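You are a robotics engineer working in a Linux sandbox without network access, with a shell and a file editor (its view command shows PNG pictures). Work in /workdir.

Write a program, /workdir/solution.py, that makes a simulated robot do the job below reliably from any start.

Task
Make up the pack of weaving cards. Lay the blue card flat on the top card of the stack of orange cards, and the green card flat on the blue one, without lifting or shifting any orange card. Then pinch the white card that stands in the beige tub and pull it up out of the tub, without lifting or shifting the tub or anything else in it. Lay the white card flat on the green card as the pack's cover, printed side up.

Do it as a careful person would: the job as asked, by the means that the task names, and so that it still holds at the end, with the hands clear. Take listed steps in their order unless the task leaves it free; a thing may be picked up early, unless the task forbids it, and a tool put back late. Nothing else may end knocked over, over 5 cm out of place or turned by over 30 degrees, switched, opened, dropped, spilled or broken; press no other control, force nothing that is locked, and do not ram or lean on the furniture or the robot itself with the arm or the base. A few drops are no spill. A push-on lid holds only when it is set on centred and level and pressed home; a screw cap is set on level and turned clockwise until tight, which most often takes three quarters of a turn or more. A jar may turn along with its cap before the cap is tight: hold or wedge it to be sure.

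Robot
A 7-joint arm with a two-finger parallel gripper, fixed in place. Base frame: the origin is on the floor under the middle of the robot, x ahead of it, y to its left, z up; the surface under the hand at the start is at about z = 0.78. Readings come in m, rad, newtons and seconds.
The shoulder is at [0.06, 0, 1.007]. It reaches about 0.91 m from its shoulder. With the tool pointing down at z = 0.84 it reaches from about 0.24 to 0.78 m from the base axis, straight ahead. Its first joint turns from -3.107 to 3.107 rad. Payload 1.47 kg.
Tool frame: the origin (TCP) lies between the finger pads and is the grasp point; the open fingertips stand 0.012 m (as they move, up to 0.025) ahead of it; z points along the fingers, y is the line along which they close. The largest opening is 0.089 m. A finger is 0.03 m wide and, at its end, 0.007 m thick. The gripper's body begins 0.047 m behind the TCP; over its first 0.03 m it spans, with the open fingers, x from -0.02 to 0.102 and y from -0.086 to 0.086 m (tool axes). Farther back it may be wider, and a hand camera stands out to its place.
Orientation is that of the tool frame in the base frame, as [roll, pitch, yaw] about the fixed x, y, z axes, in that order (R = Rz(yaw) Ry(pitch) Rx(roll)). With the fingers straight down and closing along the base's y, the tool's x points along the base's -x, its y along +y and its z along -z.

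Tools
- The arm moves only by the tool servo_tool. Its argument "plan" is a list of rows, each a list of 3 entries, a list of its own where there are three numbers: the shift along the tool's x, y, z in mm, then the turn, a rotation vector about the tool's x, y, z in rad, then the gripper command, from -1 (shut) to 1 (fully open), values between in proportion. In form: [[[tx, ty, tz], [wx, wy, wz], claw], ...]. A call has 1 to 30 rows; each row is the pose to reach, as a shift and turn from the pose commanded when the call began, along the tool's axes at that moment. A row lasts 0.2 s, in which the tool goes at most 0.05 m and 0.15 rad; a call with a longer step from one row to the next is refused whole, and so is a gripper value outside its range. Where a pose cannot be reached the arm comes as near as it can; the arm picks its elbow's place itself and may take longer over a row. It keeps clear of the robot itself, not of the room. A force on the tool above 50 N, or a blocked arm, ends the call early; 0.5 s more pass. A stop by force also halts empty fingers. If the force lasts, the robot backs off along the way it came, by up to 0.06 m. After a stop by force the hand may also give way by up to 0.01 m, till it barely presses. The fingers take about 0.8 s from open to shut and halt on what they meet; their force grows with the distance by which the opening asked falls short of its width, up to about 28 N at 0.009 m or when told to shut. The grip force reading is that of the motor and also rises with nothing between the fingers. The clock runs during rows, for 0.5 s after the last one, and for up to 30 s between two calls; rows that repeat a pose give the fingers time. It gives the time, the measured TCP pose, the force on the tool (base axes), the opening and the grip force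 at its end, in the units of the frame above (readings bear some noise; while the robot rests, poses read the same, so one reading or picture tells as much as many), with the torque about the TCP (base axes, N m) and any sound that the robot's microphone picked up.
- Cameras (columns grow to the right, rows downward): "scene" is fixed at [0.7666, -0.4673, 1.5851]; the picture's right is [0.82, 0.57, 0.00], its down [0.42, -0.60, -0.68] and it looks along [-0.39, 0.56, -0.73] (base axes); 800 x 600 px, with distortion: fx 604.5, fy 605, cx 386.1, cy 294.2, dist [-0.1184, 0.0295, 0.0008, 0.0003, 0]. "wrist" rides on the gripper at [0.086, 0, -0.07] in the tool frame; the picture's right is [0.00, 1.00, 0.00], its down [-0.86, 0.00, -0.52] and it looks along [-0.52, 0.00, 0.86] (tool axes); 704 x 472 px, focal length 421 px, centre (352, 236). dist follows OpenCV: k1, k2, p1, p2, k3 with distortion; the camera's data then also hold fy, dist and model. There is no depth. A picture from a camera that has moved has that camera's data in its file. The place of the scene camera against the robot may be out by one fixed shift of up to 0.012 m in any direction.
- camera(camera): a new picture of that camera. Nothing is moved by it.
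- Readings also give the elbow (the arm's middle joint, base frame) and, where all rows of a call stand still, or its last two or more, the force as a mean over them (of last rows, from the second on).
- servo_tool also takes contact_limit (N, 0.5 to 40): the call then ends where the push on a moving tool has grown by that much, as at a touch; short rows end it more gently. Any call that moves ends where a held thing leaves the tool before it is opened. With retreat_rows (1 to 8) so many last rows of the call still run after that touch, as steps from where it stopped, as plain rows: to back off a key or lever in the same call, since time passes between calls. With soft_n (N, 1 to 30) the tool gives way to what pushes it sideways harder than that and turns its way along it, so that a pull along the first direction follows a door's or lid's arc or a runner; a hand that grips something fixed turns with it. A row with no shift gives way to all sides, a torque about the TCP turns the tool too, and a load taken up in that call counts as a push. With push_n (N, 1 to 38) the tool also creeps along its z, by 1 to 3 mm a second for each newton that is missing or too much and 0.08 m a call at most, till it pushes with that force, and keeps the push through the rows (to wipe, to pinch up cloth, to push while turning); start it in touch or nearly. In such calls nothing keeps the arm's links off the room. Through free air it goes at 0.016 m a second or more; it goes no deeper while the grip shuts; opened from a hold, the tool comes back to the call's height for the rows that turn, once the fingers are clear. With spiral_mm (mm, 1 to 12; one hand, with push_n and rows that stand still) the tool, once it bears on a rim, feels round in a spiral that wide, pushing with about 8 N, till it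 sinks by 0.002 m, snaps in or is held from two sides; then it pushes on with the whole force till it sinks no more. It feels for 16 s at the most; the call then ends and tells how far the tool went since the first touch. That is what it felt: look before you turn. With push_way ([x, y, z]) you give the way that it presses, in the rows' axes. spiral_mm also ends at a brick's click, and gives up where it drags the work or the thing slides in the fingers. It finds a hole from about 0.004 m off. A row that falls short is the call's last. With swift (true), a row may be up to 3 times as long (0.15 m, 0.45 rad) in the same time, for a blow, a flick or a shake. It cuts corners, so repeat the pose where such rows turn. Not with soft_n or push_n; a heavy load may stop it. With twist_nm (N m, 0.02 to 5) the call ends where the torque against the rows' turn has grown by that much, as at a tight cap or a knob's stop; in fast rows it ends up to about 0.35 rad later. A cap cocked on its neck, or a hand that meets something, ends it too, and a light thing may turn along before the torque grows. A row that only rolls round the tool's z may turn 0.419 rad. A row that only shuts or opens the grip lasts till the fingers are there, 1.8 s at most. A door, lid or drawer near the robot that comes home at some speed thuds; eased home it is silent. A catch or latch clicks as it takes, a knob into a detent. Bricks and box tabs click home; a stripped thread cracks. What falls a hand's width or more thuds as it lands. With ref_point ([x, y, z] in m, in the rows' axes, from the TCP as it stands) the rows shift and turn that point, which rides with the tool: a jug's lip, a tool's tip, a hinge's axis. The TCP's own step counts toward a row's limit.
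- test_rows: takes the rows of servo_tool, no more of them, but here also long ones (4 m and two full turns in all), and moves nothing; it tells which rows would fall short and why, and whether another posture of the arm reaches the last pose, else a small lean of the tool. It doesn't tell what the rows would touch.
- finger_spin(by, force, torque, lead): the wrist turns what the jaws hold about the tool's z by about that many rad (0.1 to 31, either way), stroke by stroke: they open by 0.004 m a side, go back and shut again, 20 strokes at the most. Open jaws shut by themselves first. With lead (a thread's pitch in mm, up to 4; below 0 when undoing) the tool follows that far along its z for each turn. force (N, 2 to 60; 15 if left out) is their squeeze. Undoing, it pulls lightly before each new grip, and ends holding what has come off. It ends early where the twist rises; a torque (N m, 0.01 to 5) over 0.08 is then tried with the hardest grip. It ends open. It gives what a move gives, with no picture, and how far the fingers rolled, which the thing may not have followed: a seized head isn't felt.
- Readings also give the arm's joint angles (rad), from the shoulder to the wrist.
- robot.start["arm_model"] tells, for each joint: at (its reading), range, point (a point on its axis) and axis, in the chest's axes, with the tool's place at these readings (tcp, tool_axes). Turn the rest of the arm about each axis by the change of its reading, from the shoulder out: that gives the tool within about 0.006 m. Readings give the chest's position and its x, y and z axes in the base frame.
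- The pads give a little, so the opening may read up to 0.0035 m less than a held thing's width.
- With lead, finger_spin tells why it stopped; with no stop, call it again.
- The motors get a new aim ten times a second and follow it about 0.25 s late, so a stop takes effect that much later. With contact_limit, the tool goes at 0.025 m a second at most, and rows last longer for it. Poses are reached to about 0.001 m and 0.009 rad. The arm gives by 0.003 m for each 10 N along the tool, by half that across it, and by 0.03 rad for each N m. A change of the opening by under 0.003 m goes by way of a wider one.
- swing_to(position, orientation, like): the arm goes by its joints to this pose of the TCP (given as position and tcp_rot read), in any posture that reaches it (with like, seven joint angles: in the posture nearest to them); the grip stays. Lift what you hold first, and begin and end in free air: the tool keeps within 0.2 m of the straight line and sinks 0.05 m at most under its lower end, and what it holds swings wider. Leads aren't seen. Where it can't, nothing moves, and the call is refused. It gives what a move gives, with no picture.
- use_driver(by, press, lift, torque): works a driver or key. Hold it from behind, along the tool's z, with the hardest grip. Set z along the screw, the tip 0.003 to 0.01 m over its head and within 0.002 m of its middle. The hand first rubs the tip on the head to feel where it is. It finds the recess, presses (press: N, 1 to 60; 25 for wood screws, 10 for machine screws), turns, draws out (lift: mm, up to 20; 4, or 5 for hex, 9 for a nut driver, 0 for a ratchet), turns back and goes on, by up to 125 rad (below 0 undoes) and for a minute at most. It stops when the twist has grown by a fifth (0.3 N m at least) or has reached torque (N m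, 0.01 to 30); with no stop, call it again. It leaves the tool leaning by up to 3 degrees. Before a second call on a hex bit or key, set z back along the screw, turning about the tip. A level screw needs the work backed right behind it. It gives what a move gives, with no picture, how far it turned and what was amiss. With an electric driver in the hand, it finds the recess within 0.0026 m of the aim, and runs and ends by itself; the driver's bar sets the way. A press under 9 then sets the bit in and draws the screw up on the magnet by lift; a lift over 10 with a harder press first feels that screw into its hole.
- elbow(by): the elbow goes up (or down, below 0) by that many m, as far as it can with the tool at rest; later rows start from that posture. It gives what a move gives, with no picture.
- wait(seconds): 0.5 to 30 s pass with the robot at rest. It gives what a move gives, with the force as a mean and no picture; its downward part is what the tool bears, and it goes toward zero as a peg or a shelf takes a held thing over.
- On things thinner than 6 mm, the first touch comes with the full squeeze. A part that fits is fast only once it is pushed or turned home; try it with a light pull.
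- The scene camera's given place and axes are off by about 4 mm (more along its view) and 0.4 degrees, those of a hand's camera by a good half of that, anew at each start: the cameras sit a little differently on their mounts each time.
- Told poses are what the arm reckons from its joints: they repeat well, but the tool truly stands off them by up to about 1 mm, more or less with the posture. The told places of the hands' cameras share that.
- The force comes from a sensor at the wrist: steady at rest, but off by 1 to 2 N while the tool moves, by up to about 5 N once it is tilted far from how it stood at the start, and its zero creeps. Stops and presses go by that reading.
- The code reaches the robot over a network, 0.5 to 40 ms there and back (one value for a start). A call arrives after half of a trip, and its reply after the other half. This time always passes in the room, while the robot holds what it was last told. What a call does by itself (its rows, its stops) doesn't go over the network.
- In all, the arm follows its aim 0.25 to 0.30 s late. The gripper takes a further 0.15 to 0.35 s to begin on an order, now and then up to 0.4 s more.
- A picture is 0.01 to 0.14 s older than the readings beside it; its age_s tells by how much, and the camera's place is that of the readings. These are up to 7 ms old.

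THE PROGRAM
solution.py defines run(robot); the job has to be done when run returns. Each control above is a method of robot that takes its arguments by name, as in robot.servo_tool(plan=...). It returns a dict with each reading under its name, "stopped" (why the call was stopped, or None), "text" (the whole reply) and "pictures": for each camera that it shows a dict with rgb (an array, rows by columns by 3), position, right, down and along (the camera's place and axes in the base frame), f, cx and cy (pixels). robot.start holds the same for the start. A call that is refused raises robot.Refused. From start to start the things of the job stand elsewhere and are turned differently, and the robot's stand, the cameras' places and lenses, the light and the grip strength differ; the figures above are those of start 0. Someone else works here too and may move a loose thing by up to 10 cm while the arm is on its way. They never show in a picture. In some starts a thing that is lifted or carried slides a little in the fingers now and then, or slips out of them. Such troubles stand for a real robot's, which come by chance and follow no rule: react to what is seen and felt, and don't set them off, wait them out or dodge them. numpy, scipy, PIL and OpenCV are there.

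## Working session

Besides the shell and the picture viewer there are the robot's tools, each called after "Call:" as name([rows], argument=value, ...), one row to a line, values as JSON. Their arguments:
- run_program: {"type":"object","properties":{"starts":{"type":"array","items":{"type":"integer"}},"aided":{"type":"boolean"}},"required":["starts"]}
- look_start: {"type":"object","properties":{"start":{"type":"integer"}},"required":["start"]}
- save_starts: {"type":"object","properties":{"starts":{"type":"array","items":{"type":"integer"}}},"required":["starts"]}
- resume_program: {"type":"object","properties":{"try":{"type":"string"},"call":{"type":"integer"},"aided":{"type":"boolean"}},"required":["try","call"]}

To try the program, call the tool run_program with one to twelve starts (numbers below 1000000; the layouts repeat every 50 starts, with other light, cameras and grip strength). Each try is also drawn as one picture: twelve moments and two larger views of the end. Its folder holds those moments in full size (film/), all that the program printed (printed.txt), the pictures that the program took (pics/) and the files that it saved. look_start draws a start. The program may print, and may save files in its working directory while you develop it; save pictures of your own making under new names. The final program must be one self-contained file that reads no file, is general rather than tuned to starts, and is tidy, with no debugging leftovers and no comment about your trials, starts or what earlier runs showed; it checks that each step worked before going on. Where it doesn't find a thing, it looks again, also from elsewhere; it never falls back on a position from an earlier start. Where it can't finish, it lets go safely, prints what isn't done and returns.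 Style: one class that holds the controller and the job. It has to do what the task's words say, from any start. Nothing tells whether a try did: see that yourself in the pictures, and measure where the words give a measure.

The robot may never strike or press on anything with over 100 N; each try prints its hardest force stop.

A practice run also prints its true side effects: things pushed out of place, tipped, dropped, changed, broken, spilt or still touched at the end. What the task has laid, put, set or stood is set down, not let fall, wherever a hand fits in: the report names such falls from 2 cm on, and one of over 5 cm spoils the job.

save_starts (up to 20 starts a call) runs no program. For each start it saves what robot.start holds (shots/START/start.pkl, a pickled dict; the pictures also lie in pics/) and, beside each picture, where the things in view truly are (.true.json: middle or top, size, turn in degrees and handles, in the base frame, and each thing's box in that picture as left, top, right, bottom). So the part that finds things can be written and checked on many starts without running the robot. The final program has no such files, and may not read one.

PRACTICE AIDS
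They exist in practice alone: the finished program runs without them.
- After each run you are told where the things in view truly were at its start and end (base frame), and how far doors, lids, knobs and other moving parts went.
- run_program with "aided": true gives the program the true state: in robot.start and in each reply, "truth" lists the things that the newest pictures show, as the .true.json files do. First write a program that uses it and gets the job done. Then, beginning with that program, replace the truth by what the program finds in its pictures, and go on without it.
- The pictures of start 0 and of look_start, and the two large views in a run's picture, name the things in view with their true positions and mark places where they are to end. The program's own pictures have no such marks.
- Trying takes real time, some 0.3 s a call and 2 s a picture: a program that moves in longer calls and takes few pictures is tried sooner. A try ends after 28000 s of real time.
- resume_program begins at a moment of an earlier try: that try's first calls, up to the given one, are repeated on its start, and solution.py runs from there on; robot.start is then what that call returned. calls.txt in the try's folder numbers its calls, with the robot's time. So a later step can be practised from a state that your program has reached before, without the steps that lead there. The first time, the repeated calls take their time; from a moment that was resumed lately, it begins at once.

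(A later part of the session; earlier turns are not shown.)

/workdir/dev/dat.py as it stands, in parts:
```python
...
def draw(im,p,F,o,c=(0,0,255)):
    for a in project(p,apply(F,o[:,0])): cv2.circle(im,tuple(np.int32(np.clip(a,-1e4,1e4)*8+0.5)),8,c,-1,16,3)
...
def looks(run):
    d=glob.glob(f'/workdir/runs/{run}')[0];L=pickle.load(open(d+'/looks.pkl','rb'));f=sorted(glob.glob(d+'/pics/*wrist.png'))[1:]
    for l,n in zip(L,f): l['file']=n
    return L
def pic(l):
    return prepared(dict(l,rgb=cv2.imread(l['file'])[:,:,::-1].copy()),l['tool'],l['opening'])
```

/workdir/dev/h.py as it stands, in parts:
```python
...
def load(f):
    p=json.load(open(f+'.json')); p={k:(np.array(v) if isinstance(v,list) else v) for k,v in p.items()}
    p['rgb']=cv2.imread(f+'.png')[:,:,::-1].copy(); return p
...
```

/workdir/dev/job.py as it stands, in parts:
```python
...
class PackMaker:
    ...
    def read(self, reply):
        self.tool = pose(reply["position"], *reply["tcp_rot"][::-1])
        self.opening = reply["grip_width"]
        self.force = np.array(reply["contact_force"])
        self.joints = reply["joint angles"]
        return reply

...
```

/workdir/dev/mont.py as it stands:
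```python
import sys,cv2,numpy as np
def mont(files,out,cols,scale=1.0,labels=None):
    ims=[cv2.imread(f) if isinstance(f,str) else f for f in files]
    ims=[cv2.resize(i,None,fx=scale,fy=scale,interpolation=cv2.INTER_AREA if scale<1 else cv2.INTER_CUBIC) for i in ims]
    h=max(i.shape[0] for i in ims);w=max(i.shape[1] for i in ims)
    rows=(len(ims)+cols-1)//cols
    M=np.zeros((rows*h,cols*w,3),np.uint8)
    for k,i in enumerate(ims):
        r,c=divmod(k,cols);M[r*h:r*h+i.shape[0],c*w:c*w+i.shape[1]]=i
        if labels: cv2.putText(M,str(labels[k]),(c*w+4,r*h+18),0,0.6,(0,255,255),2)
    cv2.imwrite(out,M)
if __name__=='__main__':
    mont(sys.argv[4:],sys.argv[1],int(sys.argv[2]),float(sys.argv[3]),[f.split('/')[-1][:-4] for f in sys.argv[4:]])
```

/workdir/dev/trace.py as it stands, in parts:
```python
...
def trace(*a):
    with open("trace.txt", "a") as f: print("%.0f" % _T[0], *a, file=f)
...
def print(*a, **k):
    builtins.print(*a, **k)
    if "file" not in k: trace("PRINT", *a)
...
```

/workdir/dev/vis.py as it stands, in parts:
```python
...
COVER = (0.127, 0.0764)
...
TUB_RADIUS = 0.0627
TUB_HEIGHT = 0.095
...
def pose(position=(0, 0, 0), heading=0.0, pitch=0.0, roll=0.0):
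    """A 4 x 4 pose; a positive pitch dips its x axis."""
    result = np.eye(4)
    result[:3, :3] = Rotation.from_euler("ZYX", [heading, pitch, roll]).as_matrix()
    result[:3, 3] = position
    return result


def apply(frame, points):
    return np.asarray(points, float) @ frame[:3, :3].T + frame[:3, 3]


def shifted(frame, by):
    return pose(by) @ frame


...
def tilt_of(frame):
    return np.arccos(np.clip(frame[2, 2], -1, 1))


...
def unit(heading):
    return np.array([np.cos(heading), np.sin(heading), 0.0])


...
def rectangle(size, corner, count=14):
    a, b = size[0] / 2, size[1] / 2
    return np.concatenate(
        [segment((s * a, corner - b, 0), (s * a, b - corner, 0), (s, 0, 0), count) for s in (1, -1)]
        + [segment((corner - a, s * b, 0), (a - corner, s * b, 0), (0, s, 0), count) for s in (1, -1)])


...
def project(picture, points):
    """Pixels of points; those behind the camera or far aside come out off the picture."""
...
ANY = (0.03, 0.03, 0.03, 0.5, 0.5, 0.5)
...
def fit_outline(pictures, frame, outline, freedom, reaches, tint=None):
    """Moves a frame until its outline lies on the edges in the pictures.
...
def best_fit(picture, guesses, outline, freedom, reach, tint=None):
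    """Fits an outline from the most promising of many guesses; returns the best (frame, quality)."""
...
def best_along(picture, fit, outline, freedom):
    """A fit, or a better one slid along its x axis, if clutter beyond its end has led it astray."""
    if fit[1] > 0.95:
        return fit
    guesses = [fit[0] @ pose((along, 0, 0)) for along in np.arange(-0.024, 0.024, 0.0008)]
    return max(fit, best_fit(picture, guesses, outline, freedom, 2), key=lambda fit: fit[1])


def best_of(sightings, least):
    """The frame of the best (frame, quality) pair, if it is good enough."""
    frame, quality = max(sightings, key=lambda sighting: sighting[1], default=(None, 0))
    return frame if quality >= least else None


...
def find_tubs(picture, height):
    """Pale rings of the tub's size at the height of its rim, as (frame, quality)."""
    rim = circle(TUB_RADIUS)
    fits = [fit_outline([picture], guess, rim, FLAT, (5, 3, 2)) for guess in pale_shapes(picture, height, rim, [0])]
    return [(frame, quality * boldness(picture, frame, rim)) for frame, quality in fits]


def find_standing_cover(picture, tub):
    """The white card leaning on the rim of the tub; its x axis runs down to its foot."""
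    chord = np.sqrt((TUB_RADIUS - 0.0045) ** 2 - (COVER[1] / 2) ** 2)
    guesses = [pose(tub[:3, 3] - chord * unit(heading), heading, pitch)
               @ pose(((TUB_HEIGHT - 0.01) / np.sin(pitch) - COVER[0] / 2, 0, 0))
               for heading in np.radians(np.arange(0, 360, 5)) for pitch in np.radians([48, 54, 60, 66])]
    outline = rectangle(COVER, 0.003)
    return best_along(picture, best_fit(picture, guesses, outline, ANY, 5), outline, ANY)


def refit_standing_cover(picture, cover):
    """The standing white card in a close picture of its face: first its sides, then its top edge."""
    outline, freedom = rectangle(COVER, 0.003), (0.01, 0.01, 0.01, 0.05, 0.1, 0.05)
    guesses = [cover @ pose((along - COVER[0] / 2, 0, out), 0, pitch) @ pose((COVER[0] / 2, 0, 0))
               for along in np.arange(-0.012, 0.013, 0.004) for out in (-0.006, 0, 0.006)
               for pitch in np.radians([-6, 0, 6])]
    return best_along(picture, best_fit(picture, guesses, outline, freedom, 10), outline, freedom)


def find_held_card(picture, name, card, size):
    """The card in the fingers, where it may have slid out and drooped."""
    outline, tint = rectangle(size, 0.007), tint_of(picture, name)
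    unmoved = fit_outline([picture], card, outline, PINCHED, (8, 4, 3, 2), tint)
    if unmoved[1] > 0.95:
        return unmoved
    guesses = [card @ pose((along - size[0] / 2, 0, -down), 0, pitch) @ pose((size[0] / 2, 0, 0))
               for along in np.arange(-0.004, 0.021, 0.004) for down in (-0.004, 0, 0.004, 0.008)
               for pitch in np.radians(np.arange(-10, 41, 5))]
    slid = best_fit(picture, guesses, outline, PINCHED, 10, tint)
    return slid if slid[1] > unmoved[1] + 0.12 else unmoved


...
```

```bash
cd /workdir/dev; sed -n 1,340p job.py
```

```text
# ----------------------------------------------------------- the hand's poses

DOWN = pose(roll=np.pi)


def hand(position, heading=0.0, lean=0.0):
    """The tool pointing down and leaning to a heading, with the camera on that side."""
    return pose(position, heading, -lean) @ DOWN


def hand_heading(tool):
    return heading_of(tool @ DOWN)


def bearing(position):
    """The direction of a place from the shoulder."""
    return np.arctan2(position[1], position[0] - SHOULDER[0])


def twist_of(tool):
    """How far the wrist is turned from having the camera on its far side."""
    return wrap(hand_heading(tool) - bearing(tool[:3, 3]))


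def within_reach(tool):
    """The pose, leaned outward about the TCP if the arm is too short for it as it is."""
    outward = pose(tool[:3, 3], bearing(tool[:3, 3]))
    for lean in np.arange(0, 0.7, 0.02):
        leaned = outward @ pose(pitch=-lean) @ np.linalg.inv(outward) @ tool
        wrist = apply(leaned, (0, 0, -WRIST_BEHIND)) - WRIST_OFFSET * outward[:3, 0]
        if np.linalg.norm(wrist - SHOULDER) < ARM_LENGTH:
            break
    return leaned


def pinch_pose(card, along, lean, opening, deeper=0.0):
    """The tool whose fingertips cross a card's plane at its sides, along from its middle."""
    return card @ hand((along, 0, 0), 0, lean) @ pose((-deeper, 0, -tip_ahead(opening)))


def lowest_fingertip(tool, opening, short=0.0):
    return apply(tool, [(x, y, tip_ahead(opening) - short) for y in (-opening / 2, opening / 2)
                        for x in (-FINGER_HALF_WIDTH, FINGER_HALF_WIDTH)])[:, 2].min()


def squared(card, heading, period):
    """The same card with its frame turned to lie nearest a heading, and its size in that frame."""
    frame, size = card
    turns = int(round((wrap(heading - heading_of(frame)) - wrap(heading - heading_of(frame), period)) / (np.pi / 2)))
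    return frame @ pose(heading=turns * np.pi / 2), size[::-1] if turns % 2 else size


class Setback(Exception):
    """A step has not worked; the card is to be found again."""


class Stuck(Exception):
    """The job cannot go on."""


class PackMaker:
    """Controls the arm and makes up the pack."""

    def __init__(self, robot):
        self.robot = robot
        self.read(robot.start)
        self.asked = FULL_OPENING
        self.camera = np.linalg.inv(self.tool) @ camera_pose(robot.start["pictures"]["wrist"])
        self.calibrated = False
        self.table = TABLE_HEIGHT
        self.touched = False
        self.edge = self.tub = self.pack = self.clearance = None
        self.loose = {}
        self.held = None
        self.to_lay = ["blue", "green", "white"]

    # ------------------------------------------------------------ controller

    def read(self, reply):
        self.tool = pose(reply["position"], *reply["tcp_rot"][::-1])
        self.opening = reply["grip_width"]
        self.force = np.array(reply["contact_force"])
        self.joints = reply["joint angles"]
        return reply

    def send(self, poses, **options):
        """Runs through tool poses, a row each; returns why it stopped early, if it did."""
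        claw = float(np.clip(2 * self.asked / FULL_OPENING - 1, -1, 1))
        origin = self.tool
        for first in range(0, len(poses), 30):
            steps = [np.linalg.inv(origin) @ goal for goal in poses[first:first + 30]]
            plan = [[(1000 * step[:3, 3]).tolist(), Rotation.from_matrix(step[:3, :3]).as_rotvec().tolist(), claw]
                    for step in steps]
            reply = self.read(self.robot.servo_tool(plan=plan, **options))
            if reply["stopped"]:
                return reply["stopped"]
            origin = origin @ steps[-1]
        return None

    def between(self, start, end, step):
        """Poses from start to end that don't take the wrist through its stop."""
        first, last = hand_heading(start), hand_heading(end)
        turn = wrap(last - first)
        if abs(turn) > 0.5:
            twist = wrap(twist_of(start) + self.joints[6]) - self.joints[6]
            turn = twist_of(end) - twist + bearing(end[:3, 3]) - bearing(start[:3, 3])
        lean = [Rotation.from_matrix((pose(heading=-h) @ tool)[:3, :3]) for h, tool in ((first, start), (last, end))]
        change = (lean[0].inv() * lean[1]).as_rotvec()
        shift = end[:3, 3] - start[:3, 3]
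        count = max(np.linalg.norm(shift) / step, (abs(turn) + np.linalg.norm(change)) / 0.13, 1)
        poses = []
        for part in np.linspace(0, 1, int(np.ceil(count)) + 1)[1:]:
            goal = pose(start[:3, 3] + part * shift, first + part * turn)
            goal[:3, :3] = goal[:3, :3] @ (lean[0] * Rotation.from_rotvec(part * change)).as_matrix()
            poses.append(goal)
        return poses

    def move(self, *goals, step=0.04, opening=None):
        """Moves through free air, and makes sure that it has arrived."""
        if opening is not None:
            self.asked = opening
        poses = []
        for goal in goals:
            poses += self.between(poses[-1] if poses else self.tool, goal, step)
        stopped = self.send(poses)
        if stopped and "left the tool" in stopped:
            if self.held is not None:
                raise Setback("the card has left the fingers")
            stopped = self.send(self.between(self.tool, goals[-1], step))
        miss = np.linalg.inv(goals[-1]) @ self.tool
        if stopped or np.linalg.norm(miss[:3, 3]) > 0.008 or Rotation.from_matrix(miss[:3, :3]).magnitude() > 0.08:
            raise Setback(f"the hand has not arrived ({stopped or 'out of reach'})")

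    def feel(self, goal, limit=4.0):
        """Moves gently; returns whether something was touched on the way."""
        return self.send(self.between(self.tool, goal, 0.004), contact_limit=limit) is not None

    def bear_down(self, poses, force):
        """Runs through poses while pressing straight down."""
        return self.send(poses, push_n=force, push_way=(-self.tool[2, :3]).tolist())

    def grip(self, opening):
        self.asked = opening
        self.send([self.tool] * 3)

    def raised(self, tool, height):
        """The pose lifted, if need be, to a height over the table."""
        return within_reach(shifted(tool, (0, 0, max(self.table + height - tool[2, 3], 0))))

    def swing(self, goal):
        """Goes high over a pose in the plain posture, elbow up, in which the arm's readings are truest."""
        goal = self.raised(goal, SWING_HEIGHT)
        if self.tool[2, 3] < self.table + SWING_HEIGHT - 0.01:
            self.send(self.between(self.tool, self.raised(self.tool, SWING_HEIGHT), 0.04))
        plain = [float(bearing(goal[:3, 3])), 0, 0, 2, 0, 1, float(-twist_of(goal))]
        try:
            self.read(self.robot.swing_to(position=goal[:3, 3].tolist(), like=plain,
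                                          orientation=Rotation.from_matrix(goal[:3, :3]).as_euler("xyz").tolist()))
        except self.robot.Refused as refusal:
            trace("REFUSED", refusal)
            self.move(goal)

    def travel(self, goal, opening=None):
        """Moves to a pose by a way that passes over everything on the table."""
        distance = apart(goal, self.tool)
        turn = abs(wrap(hand_heading(goal) - hand_heading(self.tool)))
        if distance > 0.2 or turn > 1.0 or abs(self.joints[2]) > 1.2:
            self.swing(goal)
        else:
            height = LOOK_HEIGHT if distance < 0.04 else SAFE_HEIGHT
            try:
                self.move(self.raised(self.tool, height), self.raised(goal, height))
            except Setback:
                self.swing(goal)
        self.move(within_reach(goal), opening=opening)

    def look(self):
        """A wrist picture, with the camera's place corrected by where it sees the fingers."""
        picture = self.robot.camera(camera="wrist")["pictures"]["wrist"]
        if not self.calibrated:
            seeming, quality = fit_outline([prepared(picture)], self.tool, finger_outline(self.opening),
                                           (0.005, 0.005, 0.005, 0.004, 0.004, 0.004), (24, 12, 5, 3, 2))
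            if quality > 0.8:
                self.camera, self.calibrated = np.linalg.inv(seeming) @ camera_pose(picture), True
        camera = zip(("right", "down", "along", "position"), (self.tool @ self.camera)[:3].T)
        return prepared(dict(picture, **dict(camera)), self.tool, self.opening)

    def viewpoint(self, place, height, heading=0.0):
        """The pose that aims the camera at a place on the table, as steeply as the arm has room for."""
        upright = np.arctan2(-self.camera[0, 2], self.camera[2, 2])
        for lean in np.linspace(upright, 0, 11):
            tool = hand((0, 0, 0), heading, lean)
            camera = tool @ self.camera
            tool[:3, 3] = np.r_[place[:2], self.table] + camera[:3, 2] * height / camera[2, 2] - camera[:3, 3]
            if np.linalg.norm((apply(tool, (0, 0, -WRIST_BEHIND)) - SHOULDER)[:2]) > 0.31:
                break
        return tool

    def look_down(self, place, height, heading=0.0):
        self.travel(self.viewpoint(place, height, heading), FULL_OPENING)
        return self.look()

    # --------------------------------------------------------- finding things

    def survey(self):
        """Finds the table's edge, the cards, the stack, the tub and the bare parts of the table."""
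        pictures, seen = [], {name: [] for name in ("blue", "green", "orange", "tub")}
        for count, spot in enumerate(VIEWPOINTS, 1):
            pictures.append(self.look_down(spot, SURVEY_HEIGHT))
            for name in ("blue", "green"):
                seen[name] += find_cards(pictures[-1], name, self.table + CARD_THICKNESS)
            seen["orange"] += find_cards(pictures[-1], "orange", self.table + 0.01)
            seen["tub"] += find_tubs(pictures[-1], self.table + TUB_HEIGHT)
            found = {name: best_of(sightings, 0.6) for name, sightings in seen.items()}
            if count >= 4 and all(frame is not None for frame in found.values()):
                break
        else:
            raise Stuck("not found: " + ", ".join(name for name, frame in found.items() if frame is None))
        self.tub, self.pack = found.pop("tub"), found.pop("orange")
        self.loose = found
        self.edge, contrast = find_edge(pictures, pose((0.28, 0.1, self.table)), 0.15, 0.6, 0.05, 0.0015)
        if contrast < 1.5:
            raise Stuck("the table's edge was not found")
        points = np.dstack([GRID, np.full(GRID.shape[:2], self.table)])
        bare = np.any([bare_wood(picture, points) for picture in pictures], 0)
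        bare |= (self.inset(points) < 0.015) | (distance_from(self.tub[:3, 3]) < 0.11)
        for card in self.loose.values():
            bare |= np.abs(apply(np.linalg.inv(card), points)).max(-1) < max(CARD) / 2 + 0.008
        self.clearance = CELL * ndimage.distance_transform_edt(bare)

    def inset(self, points):
        """How far points lie inside the table's edge."""
        return (points - self.edge[:3, 3]) @ self.edge[:3, 0]

    def measure_edge(self, pictures, place):
        """Refines the table's edge beside a place."""
        guess = shifted(self.edge, self.edge[:3, 1] * ((place - self.edge[:3, 3]) @ self.edge[:3, 1]))
        guess[2, 3] = self.table
        edge, contrast = find_edge(pictures, guess, 0.005, 0.13, 0.007, 0.0004)
        if contrast > 1.5:
            self.edge = edge

    def room_round(self, name, card):
        """How far the points of a card lie from where other things were seen at the survey."""
        cells = (patch(card, size_of(name))[..., :2] - GRID[0, 0]) / CELL
        return sample(np.float32(self.clearance), cells[..., ::-1])

    def overlap(self, name, card):
        """The share of a card that lies on other things."""
        return np.mean(self.room_round(name, card) < CELL / 2)

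    def on_pack(self, name):
        """Looks closely at the pack; returns the card of this colour on top of it, if it shows its face."""
        heading = heading_of(self.pack)
        picture = self.look_down(self.pack[:3, 3] - 0.02 * unit(heading), 0.24 if name == "white" else 0.18, heading)
        sightings = [(card, quality) for card, quality in find_cards(picture, name, self.pack[2, 3], LEVEL)
                     if apart(card, self.pack) < 0.035 and abs((card - self.pack)[2, 3]) < 0.006
                     and (name != "white" or shows_print(picture, card))]
        trace("on pack", name, [((c - self.pack)[:3, 3] * 1000, round(float(q), 2)) for c, q in sightings])
        return best_of(sightings, 0.8 if name == "white" else 0.65)

    def loose_cards(self, picture, name):
        """All that may be this card on the table; other pale things have been there from the start."""
        return [(card, quality) for card, quality in find_cards(picture, name, self.table + CARD_THICKNESS)
                if name != "white" or (self.overlap(name, card) < 0.6 and quality > 0.45)]

    def inspect(self, name, near):
        """Looks closely at a loose card, with the hand placed for pressing on it."""
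        for least in (0.7, 0.7, 0.55):
            place = np.r_[near[:2, 3], self.table + (0.2 if name == "white" else LOOK_HEIGHT)]
            goal = hand(place, self.pressing_heading(place[None], 0.0))
            if np.linalg.norm((goal - self.tool)[:3, 3]) > 0.02:
                self.travel(self.raised(goal, SAFE_HEIGHT) if apart(near, self.tub) < 0.11 else goal, STANCE)
            picture = self.look()
            sightings = self.loose_cards(picture, name)
            card, near = best_of(sightings, least), best_of(sightings, 0.12)
            if card is not None:
                self.loose[name] = card
                return picture
            if near is None:
                break
        return None

    def locate(self, name):
        """Finds a loose card where it was last seen, or else anywhere on the table."""
        last = self.loose[name]
        for spot in [None, np.clip(last[:2, 3], (0.38, -0.4), (0.68, 0.55)), *VIEWPOINTS]:
            hint = last if spot is None else best_of(self.loose_cards(self.look_down(spot, SURVEY_HEIGHT), name), 0.4)
            picture = None if hint is None else self.inspect(name, hint)
            if picture is not None:
                return picture
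        raise Setback("it is nowhere to be seen")

    def locate_tub(self):
        """Finds the tub where it was last seen, or else anywhere; returns a picture from over it."""
        for spot in [None, self.tub[:2, 3], *VIEWPOINTS]:
            hint = self.tub if spot is None else best_of(
                find_tubs(self.look_down(spot, SURVEY_HEIGHT), self.table + TUB_HEIGHT), 0.5)
            for _ in range(2 if hint is not None else 0):
                picture = self.look_down(hint[:3, 3], 0.32)
                tub = best_of(find_tubs(picture, self.table + TUB_HEIGHT), 0.5)
                trace("tub", [round(float(q), 2) for _, q in find_tubs(picture, self.table + TUB_HEIGHT)])
                if tub is None:
                    break
                centred, self.tub, hint = apart(tub, hint) < 0.025, tub, tub
                if centred:
                    return picture
        raise Setback("the tub is nowhere to be seen")

    # ------------------------------------------- sliding a card to the edge

    def pressing_heading(self, places, turn):
        """The heading for a stroke that keeps the hand off the tub, the robot and its wrist stop."""
        places = places[:, :2]

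        def cost(heading):
            headings = heading + np.linspace(0, turn, len(places))
            ahead = np.stack([np.cos(headings), np.sin(headings)], -1)
            to_tub = self.tub[:2, 3] - places
            x, y = np.sum(to_tub * ahead, 1), to_tub[:, 1] * ahead[:, 0] - to_tub[:, 0] * ahead[:, 1]
            gap = np.hypot(x - np.clip(x, -0.04, 0.105), np.maximum(np.abs(y) - 0.06, 0)).min() - TUB_REACH
            twist = np.abs(wrap(headings - bearing(places.T))).max()
            camera = np.linalg.norm(places + 0.1 * ahead - SHOULDER[:2], axis=1).min()
            return (crowding(gap, 0.035) + crowding(camera, 0.19) + 100 * (twist > 2.7)
                    + 0.3 * twist ** 2 + 0.3 * abs(wrap(heading - hand_heading(self.tool))))

        return min(hand_heading(self.tool) + np.radians(np.arange(0, 360, 10)), key=cost)

    def route_to_edge(self, name):
        """A free way for a card to a stretch of the edge where the leaning hand has room."""
        card = self.loose[name][:3, 3]
        radius = np.linalg.norm(size_of(name)) / 2
        inset = self.inset(np.dstack([GRID, np.full(GRID.shape[:2], self.table)]))
        others = sum(crowding(distance_from(other[:3, 3]), radius + 0.06)
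                     for key, other in self.loose.items() if key != name)
        reach = np.linalg.norm(GRID, axis=-1)
        cost = (1 + others + 3 * crowding(distance_from(self.tub[:3, 3]), 0.15) + 3 * crowding(reach, 0.29)
                + crowding(self.clearance, radius + 0.015) + crowding(inset, 0.04) + 3 * crowding(-reach, -0.74))
```

```bash
cd /workdir/dev; sed -n 341,700p job.py; cat trace.py build.sh; cat t_cov.py
```

```text
        behind = self.tub[:3, 3] + 0.075 * self.edge[:3, 0]
        berth = (others + 3 * crowding(distance_from(behind), 0.2) + crowding(self.clearance, 0.1)
                 + 3 * crowding(np.abs(GRID[..., 1]), 0.32) + 3 * crowding(-np.abs(GRID[..., 1]), -0.6))
        end_cost = 0.05 * berth + 0.3 * distance_from(self.pack[:3, 3]) + 1e6 * (np.abs(inset - 0.04) > 0.0051)
        return cheapest_route(card, cost, end_cost)

    def press(self, place, heading, force):
        """Sets the fingertips on a card; the first firm, upright press tells the table's height."""
        hover = within_reach(hand((*place, self.table + 0.05), heading))
        gap = lowest_fingertip(hover, STANCE) - self.table - CARD_THICKNESS
        hover[2, 3] += (0.004 if self.touched else 0.015) - gap
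        self.move(self.raised(hover, LOOK_HEIGHT), shifted(hover, (0, 0, 0.015)), opening=STANCE)
        if self.feel(hover) and self.touched:
            raise Setback("something stands in the fingers' way")
        for _ in range(3):
            if self.bear_down([self.tool] * 8, force):
                break
            if self.force[2] > force / 2:
                if force == PRESS_FORCE and tilt_of(hover @ DOWN) < 0.03 and not self.touched:
                    self.table = self.tool[2, 3] - tip_ahead(self.opening) - CARD_THICKNESS
                    self.touched = True
                return
        raise Setback("the fingers have found no hold on the card")

    def stroke(self, name, places, turn, grasp, force=PRESS_FORCE):
        """Slides and turns a card under the fingertips, which press on it grasp off its middle."""
        self.press(places[0] + grasp, self.pressing_heading(places + grasp, turn), force)
        motions = [pose((*place, 0), angle) @ pose((*-places[0], 0))
                   for place, angle in zip(places[1:], np.linspace(0, turn, len(places))[1:])]
        self.bear_down([motion @ self.tool for motion in motions], force)
        self.loose[name] = motions[-1] @ self.loose[name]
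        self.send(self.between(self.tool, shifted(self.tool, (0, 0, 0.012)), 0.003))
        self.move(self.raised(self.tool, LOOK_HEIGHT))

    def draw_off(self, name, route):
        """Draws a card away from what it may lie on, pressing lightly and on its leading end alone."""
        card = self.loose[name]
        places = resampled([card[:2, 3], *route[3:], route[-1]], 0.004, 0.06)
        way = (places[-1] - places[0]) / np.linalg.norm(places[-1] - places[0])
        to_rim = 0.5 / np.max(np.abs(way @ card[:2, :2]) / size_of(name))
        self.stroke(name, places, 0.0, (to_rim - 0.007) * way, LIGHT_FORCE)

    def slide_to_edge(self, name):
        """Slides a card until it lies square to the table's edge and overhangs it."""
        period = np.pi if name == "white" else np.pi / 2
        wanted = COVER_INSET if name == "white" else CARD_INSET
        for _ in range(24):
            picture = self.locate(name)
            if apart(self.loose[name], self.pack) < 0.25 and self.overlap(name, self.loose[name]) > 0.25:
                raise Stuck(f"the {name} card lies on other things, which sliding it would drag along")
            middle = self.loose[name][:3, 3]
            if self.inset(middle) < 0.06 and abs(middle[1]) > 0.27:
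                self.measure_edge([picture], middle)
            inset, inward = self.inset(middle), self.edge[:2, 0]
            skew = wrap(heading_of(self.edge) - heading_of(self.loose[name]), period)
            route = self.route_to_edge(name)
            in_berth = inset < 0.06 and abs((route[-1] - middle[:2]) @ self.edge[:2, 1]) < 0.025
            trace(name, "at", middle, "inset %.1f skew %.1f" % (inset * 1000, np.degrees(skew)), "berth", route[-1], "table %.4f" % self.table, "overlap %.2f" % self.overlap(name, self.loose[name]), "room %.0f" % (1000 * self.room_round(name, self.loose[name]).min()))
            if in_berth and abs(skew) < np.radians(3) and abs(inset - wanted) < 0.0025:
                return
            if inset > 0.1 and self.room_round(name, self.loose[name]).min() < 0.018:
                self.draw_off(name, route)
                continue
            route = np.array([middle[:2]] if in_berth else [middle[:2], *route[2:-1], route[-1]])
            end = route[-1] + inward * (wanted - self.inset(np.r_[route[-1], self.table]))
            length = np.linalg.norm(np.diff([*route, end], axis=0), axis=1).sum()
            spare = abs(skew) * TURNING_RUN - length
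            if abs(skew) > np.radians(2) and spare > 0:
                route = np.array([*route, route[-1] + inward * (spare / 2 + 0.003)])
            places = resampled([*route, end], 0.004, 0.12)
            run = np.linalg.norm(np.diff(places, axis=0), axis=1).sum()
            turn = np.clip(skew / 0.85, -run / TURNING_RUN, run / TURNING_RUN)
            self.stroke(name, places, turn, 0.008 * inward * (self.inset(np.r_[places[-1], self.table]) < 0.03))
        raise Setback("the card does not come to the edge")

    # ------------------------------------------------------- picking and laying

    def pinch(self, card, size):
        """Closes on a card's two sides, and makes sure that it is between the fingers."""
        self.grip(size[1] - SQUEEZE)
        trace("pinch %.4f of %.4f" % (self.opening, size[1]), self.force)
        if abs(self.opening - size[1]) > 0.0035:
            raise Setback("the fingers have missed it")
        self.held = (np.linalg.inv(self.tool) @ card, size)

    def holding(self):
        return self.held is not None and self.opening > self.held[1][1] - 0.0045

    def check_hold(self, name):
        """Sees how the card sits in the fingers; returns the picture."""
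        seat, size = self.held
        picture = self.look()
        if not self.holding():
            raise Setback("it is not in the fingers")
        card, quality = find_held_card(picture, name, self.tool @ seat, size)
        d = np.linalg.inv(self.tool @ seat) @ card
        trace("hold", d[:3, 3] * 1000, np.degrees(Rotation.from_matrix(d[:3, :3]).as_rotvec()), "q %.2f w %.4f" % (quality, self.opening))
        if quality < 0.65:
            raise Setback("its place in the fingers is unclear")
        self.held = (np.linalg.inv(self.tool) @ card, size)
        return picture

    def holding_at(self, card):
        """The tool pose that puts the held card into this frame."""
        return card @ np.linalg.inv(self.held[0])

    def take_from_edge(self, name):
        period = np.pi if name == "white" else np.pi / 2
        card, size = squared((self.loose[name], size_of(name)), heading_of(self.edge), period)
        opening = min(size[1] + 0.016, FULL_OPENING)
        beside = apply(card, [(0, s * (opening / 2 + 0.008), 0) for s in (1, -1)])
        goal = pinch_pose(card, -self.inset(beside).max() - EDGE_GAP, CARD_LEAN, size[1], 0.004)
        self.swing(goal)
        self.move(self.raised(goal, LOOK_HEIGHT), opening=opening)
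        self.move(shifted(goal, (0, 0, 0.05)))
        seen, quality = fit_card(self.look(), name, self.loose[name], LYING)
        trace("before pinch", (seen - card)[:3, 3] * 1000, "q %.2f" % quality)
        if quality < 0.6 or apart(seen, card) > 0.005:
            raise Setback("it has moved")
        goal, card = (shifted(frame, (seen - card)[:3, 3]) for frame in (goal, card))
        self.move(shifted(goal, (0, 0, 0.018)))
        if self.feel(goal):
            raise Setback("the fingers have met the table")
        self.pinch(card, size)
        self.move(shifted(self.tool, (0, 0, 0.018)), step=0.005)
        inside = shifted(card, 0.04 * self.edge[:3, 0] + (0, 0, CARRY_HEIGHT))
        self.move(self.holding_at(inside), step=0.015)
        if card[1, 3] < max(self.tub[1, 3], 0) + 0.1:
            self.line_up()

    def tub_grasp(self, cover):
        """The deepest pinch on the standing white card that stays over the rim, and whether it does."""
        for depth in np.arange(0.024, 0.006, -0.001):
            goal = pinch_pose(cover, depth - COVER[0] / 2, COVER_LEAN, COVER[1])
            if lowest_fingertip(goal, COVER[1]) > self.table + TUB_HEIGHT + 0.0025:
                return goal, True
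        return goal, False

    def hover_over_tub(self):
        """Brings the open fingers over the white card in the tub; returns that card, if it is there."""
        picture = self.locate_tub()
        cover, quality = find_standing_cover(picture, self.tub)
        trace("cover", cover[:3, 3], np.degrees([heading_of(cover), tilt_of(cover)]), "q %.2f" % quality, shows_print(picture, cover))
        if quality < 0.6:
            return None
        goal, _ = self.tub_grasp(cover)
        self.swing(goal)
        for _ in range(3):
            self.travel(shifted(goal, (0, 0, 0.045)), FULL_OPENING)
            picture = self.look()
            cover, quality = refit_standing_cover(picture, cover)
            trace("cover close", cover[:3, 3], "q %.2f" % quality, np.degrees(tilt_of(cover)), shows_print(picture, cover))
            if quality < 0.75 or not shows_print(picture, cover):
                return None
            aimed, (goal, _) = goal, self.tub_grasp(cover)
            if np.linalg.norm((goal - aimed)[:3, 3]) < 0.005:
                break
        return cover

    def take_from_tub(self, cover):
        goal, over_rim = self.tub_grasp(cover)
        if not over_rim:
            raise Setback("too little of it stands over the rim")
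        self.move(shifted(goal, (0, 0, 0.025)))
        if self.feel(goal, 3.0):
            raise Setback("the fingers have met the tub")
        self.pinch(cover, COVER)
        self.move(shifted(self.tool, (0, 0, 0.02)), step=0.005)
        self.move(shifted(self.tool, (0, 0, 0.095)), step=0.015)
        self.check_hold("white")
        self.line_up()

    def line_up(self):
        """Takes a held card, over everything, to where it faces the pack from short of the chart."""
        self.swing(hand(self.pack[:3, 3] - 0.32 * self.pack[:3, 0], heading_of(self.pack), CARD_LEAN / 2))

    def carry(self, name):
        """Brings the held card over the pack: low, clear of the tub, and over as little clutter as may be."""
        heading = heading_of(self.pack)
        height = COVER_CARRY_HEIGHT if name == "white" else CARRY_HEIGHT
        start = (self.tool @ self.held[0])[:3, 3]
        high = start[2] > self.table + TUB_HEIGHT
        behind, room = self.tub[:3, 3] + 0.04 * unit(heading), 0.2
        aside = np.abs((GRID - self.pack[:2, 3]) @ self.pack[:2, 1])
        cost = 1 + np.clip((0.07 - self.clearance) / 0.03, 0, 1) * (1 + aside / 0.02)
        if not high:
            cost += 3 * crowding(distance_from(behind), room)
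        route = cheapest_route(start, cost, 1e3 * distance_from(self.pack[:3, 3]))
        places = resampled([start[:2], *route[2:-2], self.pack[:2, 3]], 0.024)[1:]
        # Where the hand lines up with the arm, a dip keeps the wrist bent so that it doesn't flip.
        dips = CARRY_DIP * np.interp(heading - bearing(places.T), (-0.15, -0.03, 0.15, 0.35), (0, 1, 1, 0))
        goals = [self.holding_at(pose((*place, self.table + height), heading, dip * (name != "white")))
                 for place, dip in zip(places, dips)]
        if high:
            blocked = np.flatnonzero(np.linalg.norm(places[:-1] - behind[:2], axis=1) < room)
            goals = goals[blocked[-1] + 1 if len(blocked) else 0:]
            goals.insert(0, self.raised(goals[0], self.tool[2, 3] - self.table))
        self.move(*goals, step=0.03)
        self.check_hold(name)

    def laying_pose(self):
        """The tool that rests the held card's front on the pack, with the hand clear of the pack."""
        straddles = self.held[1][1] > max(CARD) + 0.01
        floor = self.table + 0.004 if straddles else self.pack[2, 3] + 0.0005
        for dip in np.radians(np.arange(0, 12.1 if straddles else 18.1, 0.5)):
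            card = self.pack @ pose((CARD[0] / 2, 0, CARD_THICKNESS + 0.0007), 0, dip) @ pose((-CARD[0] / 2, 0, 0))
            goal = self.holding_at(card)
            lacking = floor - lowest_fingertip(goal, self.opening, 0 if straddles else 0.002)
            if lacking < 0 and tilt_of(goal @ DOWN) < GREATEST_LEAN:
                break
        trace("dip %.1f lacking %.1f" % (np.degrees(dip), lacking * 1000))
        return shifted(goal, (0, 0, max(lacking, 0)))

    def set_down(self, name):
        self.move(shifted(self.laying_pose(), (0, 0, 0.012)), step=0.02)
        self.check_hold(name)
        goal = self.laying_pose()
        touched = self.feel(goal, 2.5)
        trace("down", touched, (self.tool - goal)[:3, 3] * 1000, self.force, self.joints)
        self.release(name)

    def release(self, name):
        """Opens the fingers, notes where the card is likely to lie, and draws the hand up."""
        seat, size = self.held
        card = self.tool @ seat
        self.loose[name] = pose((*card[:2, 3], self.table + CARD_THICKNESS), heading_of(card))
        self.held = None
        self.grip(min(size[1] + 0.014, FULL_OPENING))
        self.send(self.between(self.tool, shifted(self.tool, (0, 0, 0.025)), 0.008))

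    def recover(self, name):
        """Frees the hand after a setback; a card that it still holds is taken up for a new approach."""
        if self.held is not None and not self.holding():
            self.release(name)
        self.send(self.between(self.tool, self.raised(self.tool, SAFE_HEIGHT), 0.02))
        if self.held is not None:
            self.line_up()

    def fetch(self, name):
        cover = self.hover_over_tub() if name == "white" else None
        if cover is not None:
            self.take_from_tub(cover)
        elif name in self.loose:
            self.slide_to_edge(name)
            self.take_from_edge(name)
        else:
            raise Setback("it is not to be seen in the tub")

    def is_laid(self, name):
        """Whether the card, if it was let go near the pack, is seen to lie on it."""
        if self.held is not None or name not in self.loose or apart(self.loose[name], self.pack) > 0.12:
            return False
        card = self.on_pack(name)
        if card is not None:
            trace("laid", (card - self.pack)[:3, 3] * 1000, np.degrees(wrap(heading_of(card) - heading_of(self.pack), np.pi / 2)))
        if card is not None and apart(card, self.pack) > GREATEST_OFFSET:
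            raise Stuck(f"the {name} card lies off the pack's middle")
        return card is not None

    def lay(self, name):
        """Puts one card on the pack, finding it again as often as it gets away."""
        for attempt in range(ATTEMPTS):
            try:
                if attempt:
                    self.recover(name)
                if self.is_laid(name):
                    return
                if self.held is None:
                    self.fetch(name)
                self.check_hold(name)
                self.carry(name)
                self.set_down(name)
                if self.is_laid(name):
                    return
                raise Setback("it is not to be seen on the pack")
            except Setback as setback:
                print(f"The {name} card: {setback}.")
        raise Stuck(f"the {name} card could not be laid")

    # ------------------------------------------------------------------ the job

    def measure_stack(self):
        """Takes the top orange card's place from close by, with its x axis pointing away from the robot."""
        for _ in range(3):
            self.pack = squared((self.pack, CARD), bearing(self.pack[:3, 3]) / 2, np.pi / 2)[0]
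            top = self.on_pack("orange")
            if top is not None:
                self.pack = squared((top, CARD), heading_of(self.pack), np.pi / 2)[0]
                return
            self.survey()
        raise Stuck("the orange stack is not to be seen from close by")

    def make_up(self):
        self.survey()
        self.measure_stack()
        trace("edge", self.edge[:3, 3], "tub", self.tub[:3, 3], "pack", self.pack[:3, 3], np.degrees(heading_of(self.pack)))
        while self.to_lay:
            self.lay(self.to_lay[0])
            del self.loose[self.to_lay.pop(0)]
            self.pack = shifted(self.pack, (0, 0, CARD_THICKNESS))

    def withdraw(self):
        """Puts a card that it still holds down on the barest part of the table, and raises the hand."""
        if self.holding():
            points = np.dstack([GRID, np.full(GRID.shape[:2], self.table)])
            room = np.minimum.reduce([self.clearance, self.inset(points), distance_from(self.tub[:3, 3]) - 0.15,
                                      0.7 - distance_from(np.zeros(2)), distance_from(np.zeros(2)) - 0.35])
            goal = self.holding_at(pose(points[np.unravel_index(np.argmax(room), room.shape)]))
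            self.travel(shifted(goal, (0, 0, 0.04)))
            self.feel(goal)
        if self.held is not None:
            self.release(self.to_lay[0])
        self.send(self.between(self.tool, self.raised(self.tool, SAFE_HEIGHT), 0.03))

    def run(self):
        for stage in (self.make_up, self.withdraw):
            try:
                stage()
            except (Stuck, Setback, self.robot.Refused) as reason:
                print(f"Stopped: {reason}.")
        if self.to_lay:
            print(f"Not done: the pack lacks the {', the '.join(self.to_lay)} card.")
        else:
            print("The pack is made up: blue, green and the white cover.")


def run(robot):
    PackMaker(robot).run()


np.set_printoptions(precision=3, suppress=True, linewidth=200)
_T = [0]
def trace(*a):
    with open("trace.txt", "a") as f: print("%.0f" % _T[0], *a, file=f)
_read = PackMaker.read
def _r(self, reply):
    _T[0] = reply["time_s"]
    if reply.get("stopped") or "out of reach" in reply.get("text", ""): trace("STOP", (reply.get("stopped") or "")[8:62], reply["position"], reply["contact_force"], reply["joint angles"], [l for l in reply["text"].split("\n") if "reach" in l])
    with open("joints.txt", "a") as f: builtins.print("%.1f" % _T[0], reply["position"], reply["joint angles"], reply["elbow"], reply["contact_force"], reply["grip_width"], reply["finger_force"], file=f)
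    return _read(self, reply)
PackMaker.read = _r
import builtins
def print(*a, **k):
    builtins.print(*a, **k)
    if "file" not in k: trace("PRINT", *a)
import pickle
_look = PackMaker.look
_L = []
def _l(self):
    p = _look(self)
    _L.append(dict({k: v for k, v in p.items() if k in ("position", "right", "down", "along", "f", "cx", "cy")}, tool=self.tool, opening=self.opening, held=self.held, t=_T[0], table=self.table, pack=self.pack, edge=self.edge, tub=self.tub, loose=dict(self.loose)))
    pickle.dump(_L, open("looks.pkl", "wb"))
    trace("   look", len(_L) - 1) if 0 else None
    return p
PackMaker.look = _l
def run(robot):
    m = PackMaker(robot); m.run()
    if m.tub is not None: m.look_down(m.tub[:3, 3], 0.25)
cd /workdir/dev && cat vis.py job.py trace.py > ../solution.py && python3 -c "import ast;ast.parse(open('../solution.py').read())"
from dat import *
import os,json,re,vis
from multiprocessing import Pool
def job(d):
    s=int(d.split('start')[1])%50
    T={t['name']:t for f in glob.glob(f'/workdir/shots/{s}/pics/*.true.json') for t in json.load(open(f))['things']}
    c=np.array(T['pasteboard stock card']['centre'])
    L=looks(d);tr=open(f'/workdir/runs/{d}/trace.txt').read().split('\n');out=[];cover=None
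    for line in tr:
        if ' pinch 0.07' in line or 'pinch' in line and '0.0764' in line: break
        if re.match(r'\d+ cover',line):
            t=int(line.split()[0]);l=min(L,key=lambda l:abs(l['t']-t)+(0.01 if 0 else 0));p=pic(l)
            if 'close' in line: cover,q=refit_standing_cover(p,cover)
            else:
                tub=best_of(find_tubs(p,0.875),0.4);cover,q=find_standing_cover(p,tub)
            old=re.search(r'q (\S+)',line).group(1)
            out.append('%s%s %.2f(%s)'%('c' if 'close' in line else '| o',np.int32(np.round((cover[:3,3]-c)*1000)).tolist(),q,old))
    return d,' '.join(out).replace(', ',',')
D=[os.path.basename(d) for d in sorted(glob.glob('/workdir/runs/03[237]*')+glob.glob('/workdir/runs/027*')) if os.path.exists(d+'/looks.pkl')]
with Pool(2) as P:
    for r in P.imap(job,D): print(*r)
```

```bash
cd /workdir/dev; time python3 t_cov.py; cat t_n.py; cat dat.py; cat /workdir/shots/1/pics/*wrist.true.json | python3 -c "
import json,sys
d=json.load(sys.stdin)
for t in d['things']: print(t['name'], t.get('centre'), t.get('size'))"
```

```text
027_start32 | o[3,-1,-19] 0.86(0.84) c[13,-1,-8] 1.00(1.00) c[13,-1,-10] 1.00(1.00)
027_start33 | o[1,-1,3] 0.98(0.98) c[1,-1,2] 1.00(1.00)
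027_start34 | o[2,-1,4] 1.00(1.00) c[-1,0,0] 1.00(1.00)
027_start35 | o[1,1,2] 1.00(1.00) c[0,0,1] 1.00(1.00)
027_start36 | o[0,0,2] 0.96(0.96) c[0,0,1] 1.00(1.00)
027_start37 | o[2,0,3] 0.98(0.98) c[2,0,1] 1.00(1.00)
027_start39 | o[0,0,2] 1.00(1.00) c[0,0,1] 0.97(0.97)
032_start50 | o[0,1,2] 1.00(1.00) c[-1,1,1] 0.95(0.92)
032_start61 | o[1,0,3] 1.00(1.00) c[1,0,1] 1.00(1.00)
032_start62 | o[0,0,1] 1.00(1.00) c[0,-1,1] 1.00(1.00)
032_start67 | o[3,1,7] 0.98(0.98) c[0,0,1] 1.00(1.00)
032_start68 | o[-1,0,1] 1.00(1.00) c[0,0,1] 1.00(1.00)
032_start84 | o[3,0,7] 0.96(0.96) c[-1,0,1] 1.00(1.00)
033_start51 | o[0,1,2] 0.86(0.86) c[-1,0,1] 0.92(0.92)
033_start52 | o[0,1,2] 1.00(1.00) c[0,1,1] 0.97(0.97)
033_start53 | o[0,1,1] 1.00(1.00) c[0,0,0] 1.00(1.00)
033_start54 | o[0,-1,2] 1.00(1.00) c[-2,-1,0] 0.97(0.97)
033_start55 
033_start56 | o[0,0,2] 1.00(1.00) c[0,0,1] 1.00(1.00)
033_start57 | o[1,1,2] 0.98(0.98) c[0,0,1] 0.92(0.89)
033_start58 | o[0,-1,3] 0.95(0.95) c[-1,-1,1] 0.97(0.97)
033_start59 | o[0,1,2] 1.00(1.00) c[1,0,1] 1.00(1.00)
033_start60 | o[2,1,2] 1.00(1.00) c[1,2,1] 0.97(0.97)
037_start1 | o[7,6,-17] 0.79(0.77) c[-1,0,1] 0.87(0.76) c[-1,0,1] 0.86(0.74) | o[-1,0,1] 0.84(0.84) c[-1,0,1] 0.89(0.72) | o[-1,0,1] 0.86(0.86) c[-1,0,1] 0.89(0.72) | o[7,6,-17] 0.82(0.82) c[12,8,-9] 0.83(0.63) | o[-1,0,1] 0.77(0.77) c[-1,0,1] 0.89(0.78) c[-1,0,1] 0.94(0.79)
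037_start14 | o[0,1,1] 1.00(1.00) c[0,0,1] 0.92(0.92)
037_start2 | o[1,1,2] 1.00(1.00) c[0,1,1] 0.95(0.95)
037_start5 | o[1,1,2] 1.00(1.00) c[1,0,1] 1.00(1.00)
037_start63 | o[0,0,2] 1.00(1.00) c[0,-1,1] 1.00(1.00)
037_start64 | o[1,0,2] 1.00(1.00) c[0,0,1] 1.00(1.00)
037_start65 | o[0,0,2] 0.93(0.93) c[0,1,1] 0.97(0.97)
037_start9 | o[1,1,2] 1.00(1.00) c[0,0,1] 1.00(1.00)
from dat import *
import re,json
ims=[]
def show(d,ts,s):
    L=looks(d);cover=None
    T={t['name']:t for f in glob.glob(f'/workdir/shots/{s}/pics/*.true.json') for t in json.load(open(f))['things']}['pasteboard stock card']
    true=pose(T['centre'],np.radians(T['yaw']),np.radians(60))
    for t in ts:
        l=min(L,key=lambda l:abs(l['t']-t));p=pic(l);im=cv2.imread(l['file'])
        cover,q=find_standing_cover(p,best_of(find_tubs(p,0.875),0.4)) if cover is None else refit_standing_cover(p,cover)
        draw(im,p,cover,rectangle(COVER,0.003));draw(im,p,true,rectangle(COVER,0.003,6),(0,255,0));ims.append(im)
        print(d,t,q,np.degrees(tilt_of(cover)),fit_outline([p],true,rectangle(COVER,0.003),ANY,(4,3,2))[1])
ts=[int(l.split()[0]) for l in open('/workdir/runs/027_start32/trace.txt') if re.match(r'\d+ cover',l)]
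show('027_start32',ts[:2],32);show('037_start1',[418,426],1)
cv2.imwrite('a.png',np.vstack([np.hstack(ims[:2]),np.hstack(ims[2:])]))
import sys,pickle,time;sys.path.insert(0,'/workdir/dev')
from vis import *
from mont import mont
np.set_printoptions(precision=2,suppress=True,linewidth=200)
def tool(p,r):
    T=np.eye(4);T[:3,:3]=Rotation.from_euler('xyz',r).as_matrix();T[:3,3]=p;return T
def data(s):
    V,T=pickle.load(open(f'/workdir/dev/data/{s}.pkl','rb'))
    d=pickle.load(open(f'/workdir/shots/{s}/start.pkl','rb'));T0=tool(d['position'],d['tcp_rot'])
    F,q=fit_outline([prepared(d['pictures']['wrist'])],T0,finger_outline(d['grip_width']),(0.005,0.005,0.005,0.004,0.004,0.004),(24,12,5,3,2))
    E=np.linalg.inv(F)@T0;out={}
    for k,v in V.items():
        t=tool(v['tcp'],v['rot']);M=t@E@np.linalg.inv(t);v=dict(v)
        v['position']=apply(M,v['position'])
        for a in('right','down','along'):v[a]=M[:3,:3]@v[a]
        out[k]=prepared(v,t,v['w'])
    return out,T
def draw(im,p,F,o,c=(0,0,255)):
    for a in project(p,apply(F,o[:,0])): cv2.circle(im,tuple(np.int32(np.clip(a,-1e4,1e4)*8+0.5)),8,c,-1,16,3)
S=[1,2,4,6,13,38]
import glob
def looks(run):
    d=glob.glob(f'/workdir/runs/{run}')[0];L=pickle.load(open(d+'/looks.pkl','rb'));f=sorted(glob.glob(d+'/pics/*wrist.png'))[1:]
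    for l,n in zip(L,f): l['file']=n
    return L
def pic(l):
    return prepared(dict(l,rgb=cv2.imread(l['file'])[:,:,::-1].copy()),l['tool'],l['opening'])
blue card blank [0.392, 0.12, 0.78] [0.058, 0.061, 0.001]
weaving card [0.749, 0.271, 0.789] [0.058, 0.061, 0.001]
green card blank [0.299, 0.2, 0.78] [0.058, 0.061, 0.001]
pasteboard stock card [0.476, 0.259, 0.845] [0.127, 0.076, 0.001]
waste tub [0.45, 0.253, 0.828] [0.124, 0.121, 0.095]
brass bead bangle [0.45, 0.253, 0.787] [0.072, 0.072, 0.006]
threading chart [0.633, 0.32, 0.78] None
bead box lid [0.671, 0.123, 0.805] None
red bead box [0.671, 0.12, 0.792] [0.152, 0.102, 0.024]
lace bobbin bag [0.679, 0.467, 0.789] [0.102, 0.145, 0.017]
weaving card [0.749, 0.271, 0.789] [0.058, 0.061, 0.001]
weaving card [0.749, 0.272, 0.788] [0.058, 0.061, 0.001]
weaving card [0.75, 0.271, 0.787] [0.058, 0.061, 0.001]
real	0m18.484s
user	0m33.670s
sys	0m0.288s
```

```bash
cd /workdir/dev; cp vis.py vis_037.py; cp job.py job_037.py
python3 - <<'E'
import re
s=open('vis.py').read()
old=s[s.index('def find_standing_cover'):s.index('def find_held_card')]
new='''def find_standing_cover(picture, tub):
    """The white card leaning on the rim of the tub; its x axis runs down to its foot."""
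    chord = np.sqrt((TUB_RADIUS - 0.0045) ** 2 - (COVER[1] / 2) ** 2)
    guesses = [pose(tub[:3, 3] - chord * unit(heading), heading, pitch)
               @ pose(((TUB_HEIGHT - 0.01) / np.sin(pitch) - COVER[0] / 2, 0, 0))
               for heading in np.radians(np.arange(0, 360, 5)) for pitch in np.radians([48, 54, 60, 66])]
    outline = rectangle(COVER, 0.003)
    cover, quality = best_along(picture, best_fit(picture, guesses, outline, ANY, 5), outline, ANY)
    if apply(cover, (COVER[0] / 2, 0, 0))[2] > tub[2, 3] - TUB_HEIGHT:
        return cover, quality
    # With its foot under the tub it seems too narrow: a line of its print was taken for a side.
    ray = cover[:3, 3] - picture["position"]
    guesses = [shifted(cover, ray * rise / ray[2]) @ pose((along, aside, 0))
               for rise in np.arange(0.008, 0.03, 0.004) for along in np.arange(-0.006, 0.007, 0.003)
               for aside in np.arange(-0.005, 0.0051, 0.001)]
    return best_fit(picture, guesses, outline, ANY, 2)


def refit_standing_cover(picture, cover):
    """The standing white card in a close picture of its face: first its sides, then its top edge."""
    outline, freedom = rectangle(COVER, 0.003), (0.01, 0.01, 0.01, 0.05, 0.1, 0.05)
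    guesses = [cover @ pose((along - COVER[0] / 2, 0, out), 0, pitch) @ pose((COVER[0] / 2, 0, 0))
               for along in np.arange(-0.012, 0.013, 0.004) for out in (-0.006, 0, 0.006)
               for pitch in np.radians([-6, 0, 6])]
    return best_along(picture, best_fit(picture, guesses, outline, freedom, 10), outline, freedom)


'''
open('vis.py','w').write(s.replace(old,new))
E
python3 t_cov.py | grep -E "start32|start1 |start67|start84"
```

```text
027_start32 | o[3,-1,-19] 0.84(0.84) c[13,-1,-8] 1.00(1.00) c[13,-1,-10] 1.00(1.00)
032_start67 | o[3,1,7] 0.98(0.98) c[0,0,1] 1.00(1.00)
032_start84 | o[3,0,7] 0.96(0.96) c[-1,0,1] 1.00(1.00)
037_start1 | o[3,0,-4] 0.80(0.77) c[-1,0,1] 0.87(0.76) c[-1,0,1] 0.86(0.74) | o[-1,0,1] 0.84(0.84) c[-1,0,1] 0.89(0.72) | o[-1,0,1] 0.86(0.86) c[-1,0,1] 0.89(0.72) | o[5,6,-21] 0.79(0.82) c[12,8,-9] 0.83(0.63) | o[-1,0,1] 0.77(0.77) c[-1,0,1] 0.89(0.78) c[-1,0,1] 0.94(0.79)
```

```bash
cd /workdir/dev; python3 - <<'E'
from dat import *
import re,json
ims=[]
def show(d,ts,s):
    L=looks(d);cover=None
    T={t['name']:t for f in glob.glob(f'/workdir/shots/{s}/pics/*.true.json') for t in json.load(open(f))['things']}['pasteboard stock card']
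    true=pose(T['centre'],np.radians(T['yaw']),np.radians(60))
    for t in ts:
        l=min(L,key=lambda l:abs(l['t']-t));p=pic(l);im=cv2.imread(l['file'])
        cover,q=find_standing_cover(p,best_of(find_tubs(p,0.875),0.4)) if cover is None else refit_standing_cover(p,cover)
        draw(im,p,cover,rectangle(COVER,0.003));draw(im,p,true,rectangle(COVER,0.003,6),(0,255,0))
        if len(ims)%2==0:
            c=project(p,true[:3,3]).astype(int);im=cv2.resize(im[c[1]-118:c[1]+118,c[0]-176:c[0]+176],None,fx=2,fy=2,interpolation=cv2.INTER_CUBIC)
        ims.append(im)
        f,q2=fit_outline([p],true,rectangle(COVER,0.003),ANY,(4,3,2))
        print(d,t,q,np.degrees(tilt_of(cover)),q2,(f-true)[:3,3]*1000)
ts=[int(l.split()[0]) for l in open('/workdir/runs/027_start32/trace.txt') if re.match(r'\d+ cover',l)]
show('027_start32',ts[:2],32);show('037_start1',[418,426],1)
cv2.imwrite('a.png',np.vstack([np.hstack(ims[:2]),np.hstack(ims[2:])]))
E
```

```text
027_start32 182 0.8392857142857143 62.48940661556435 0.9464285714285714 [-0.05  0.45  1.75]
027_start32 191 1.0 59.94197606236447 0.9722222222222222 [-0.3  -0.72  0.53]
037_start1 418 0.7857142857142857 58.7589594885453 0.9464285714285714 [0.46 0.63 2.15]
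037_start1 426 0.8333333333333334 59.42709762531411 0.9705882352941176 [-0.82 -0.33  0.69]
```

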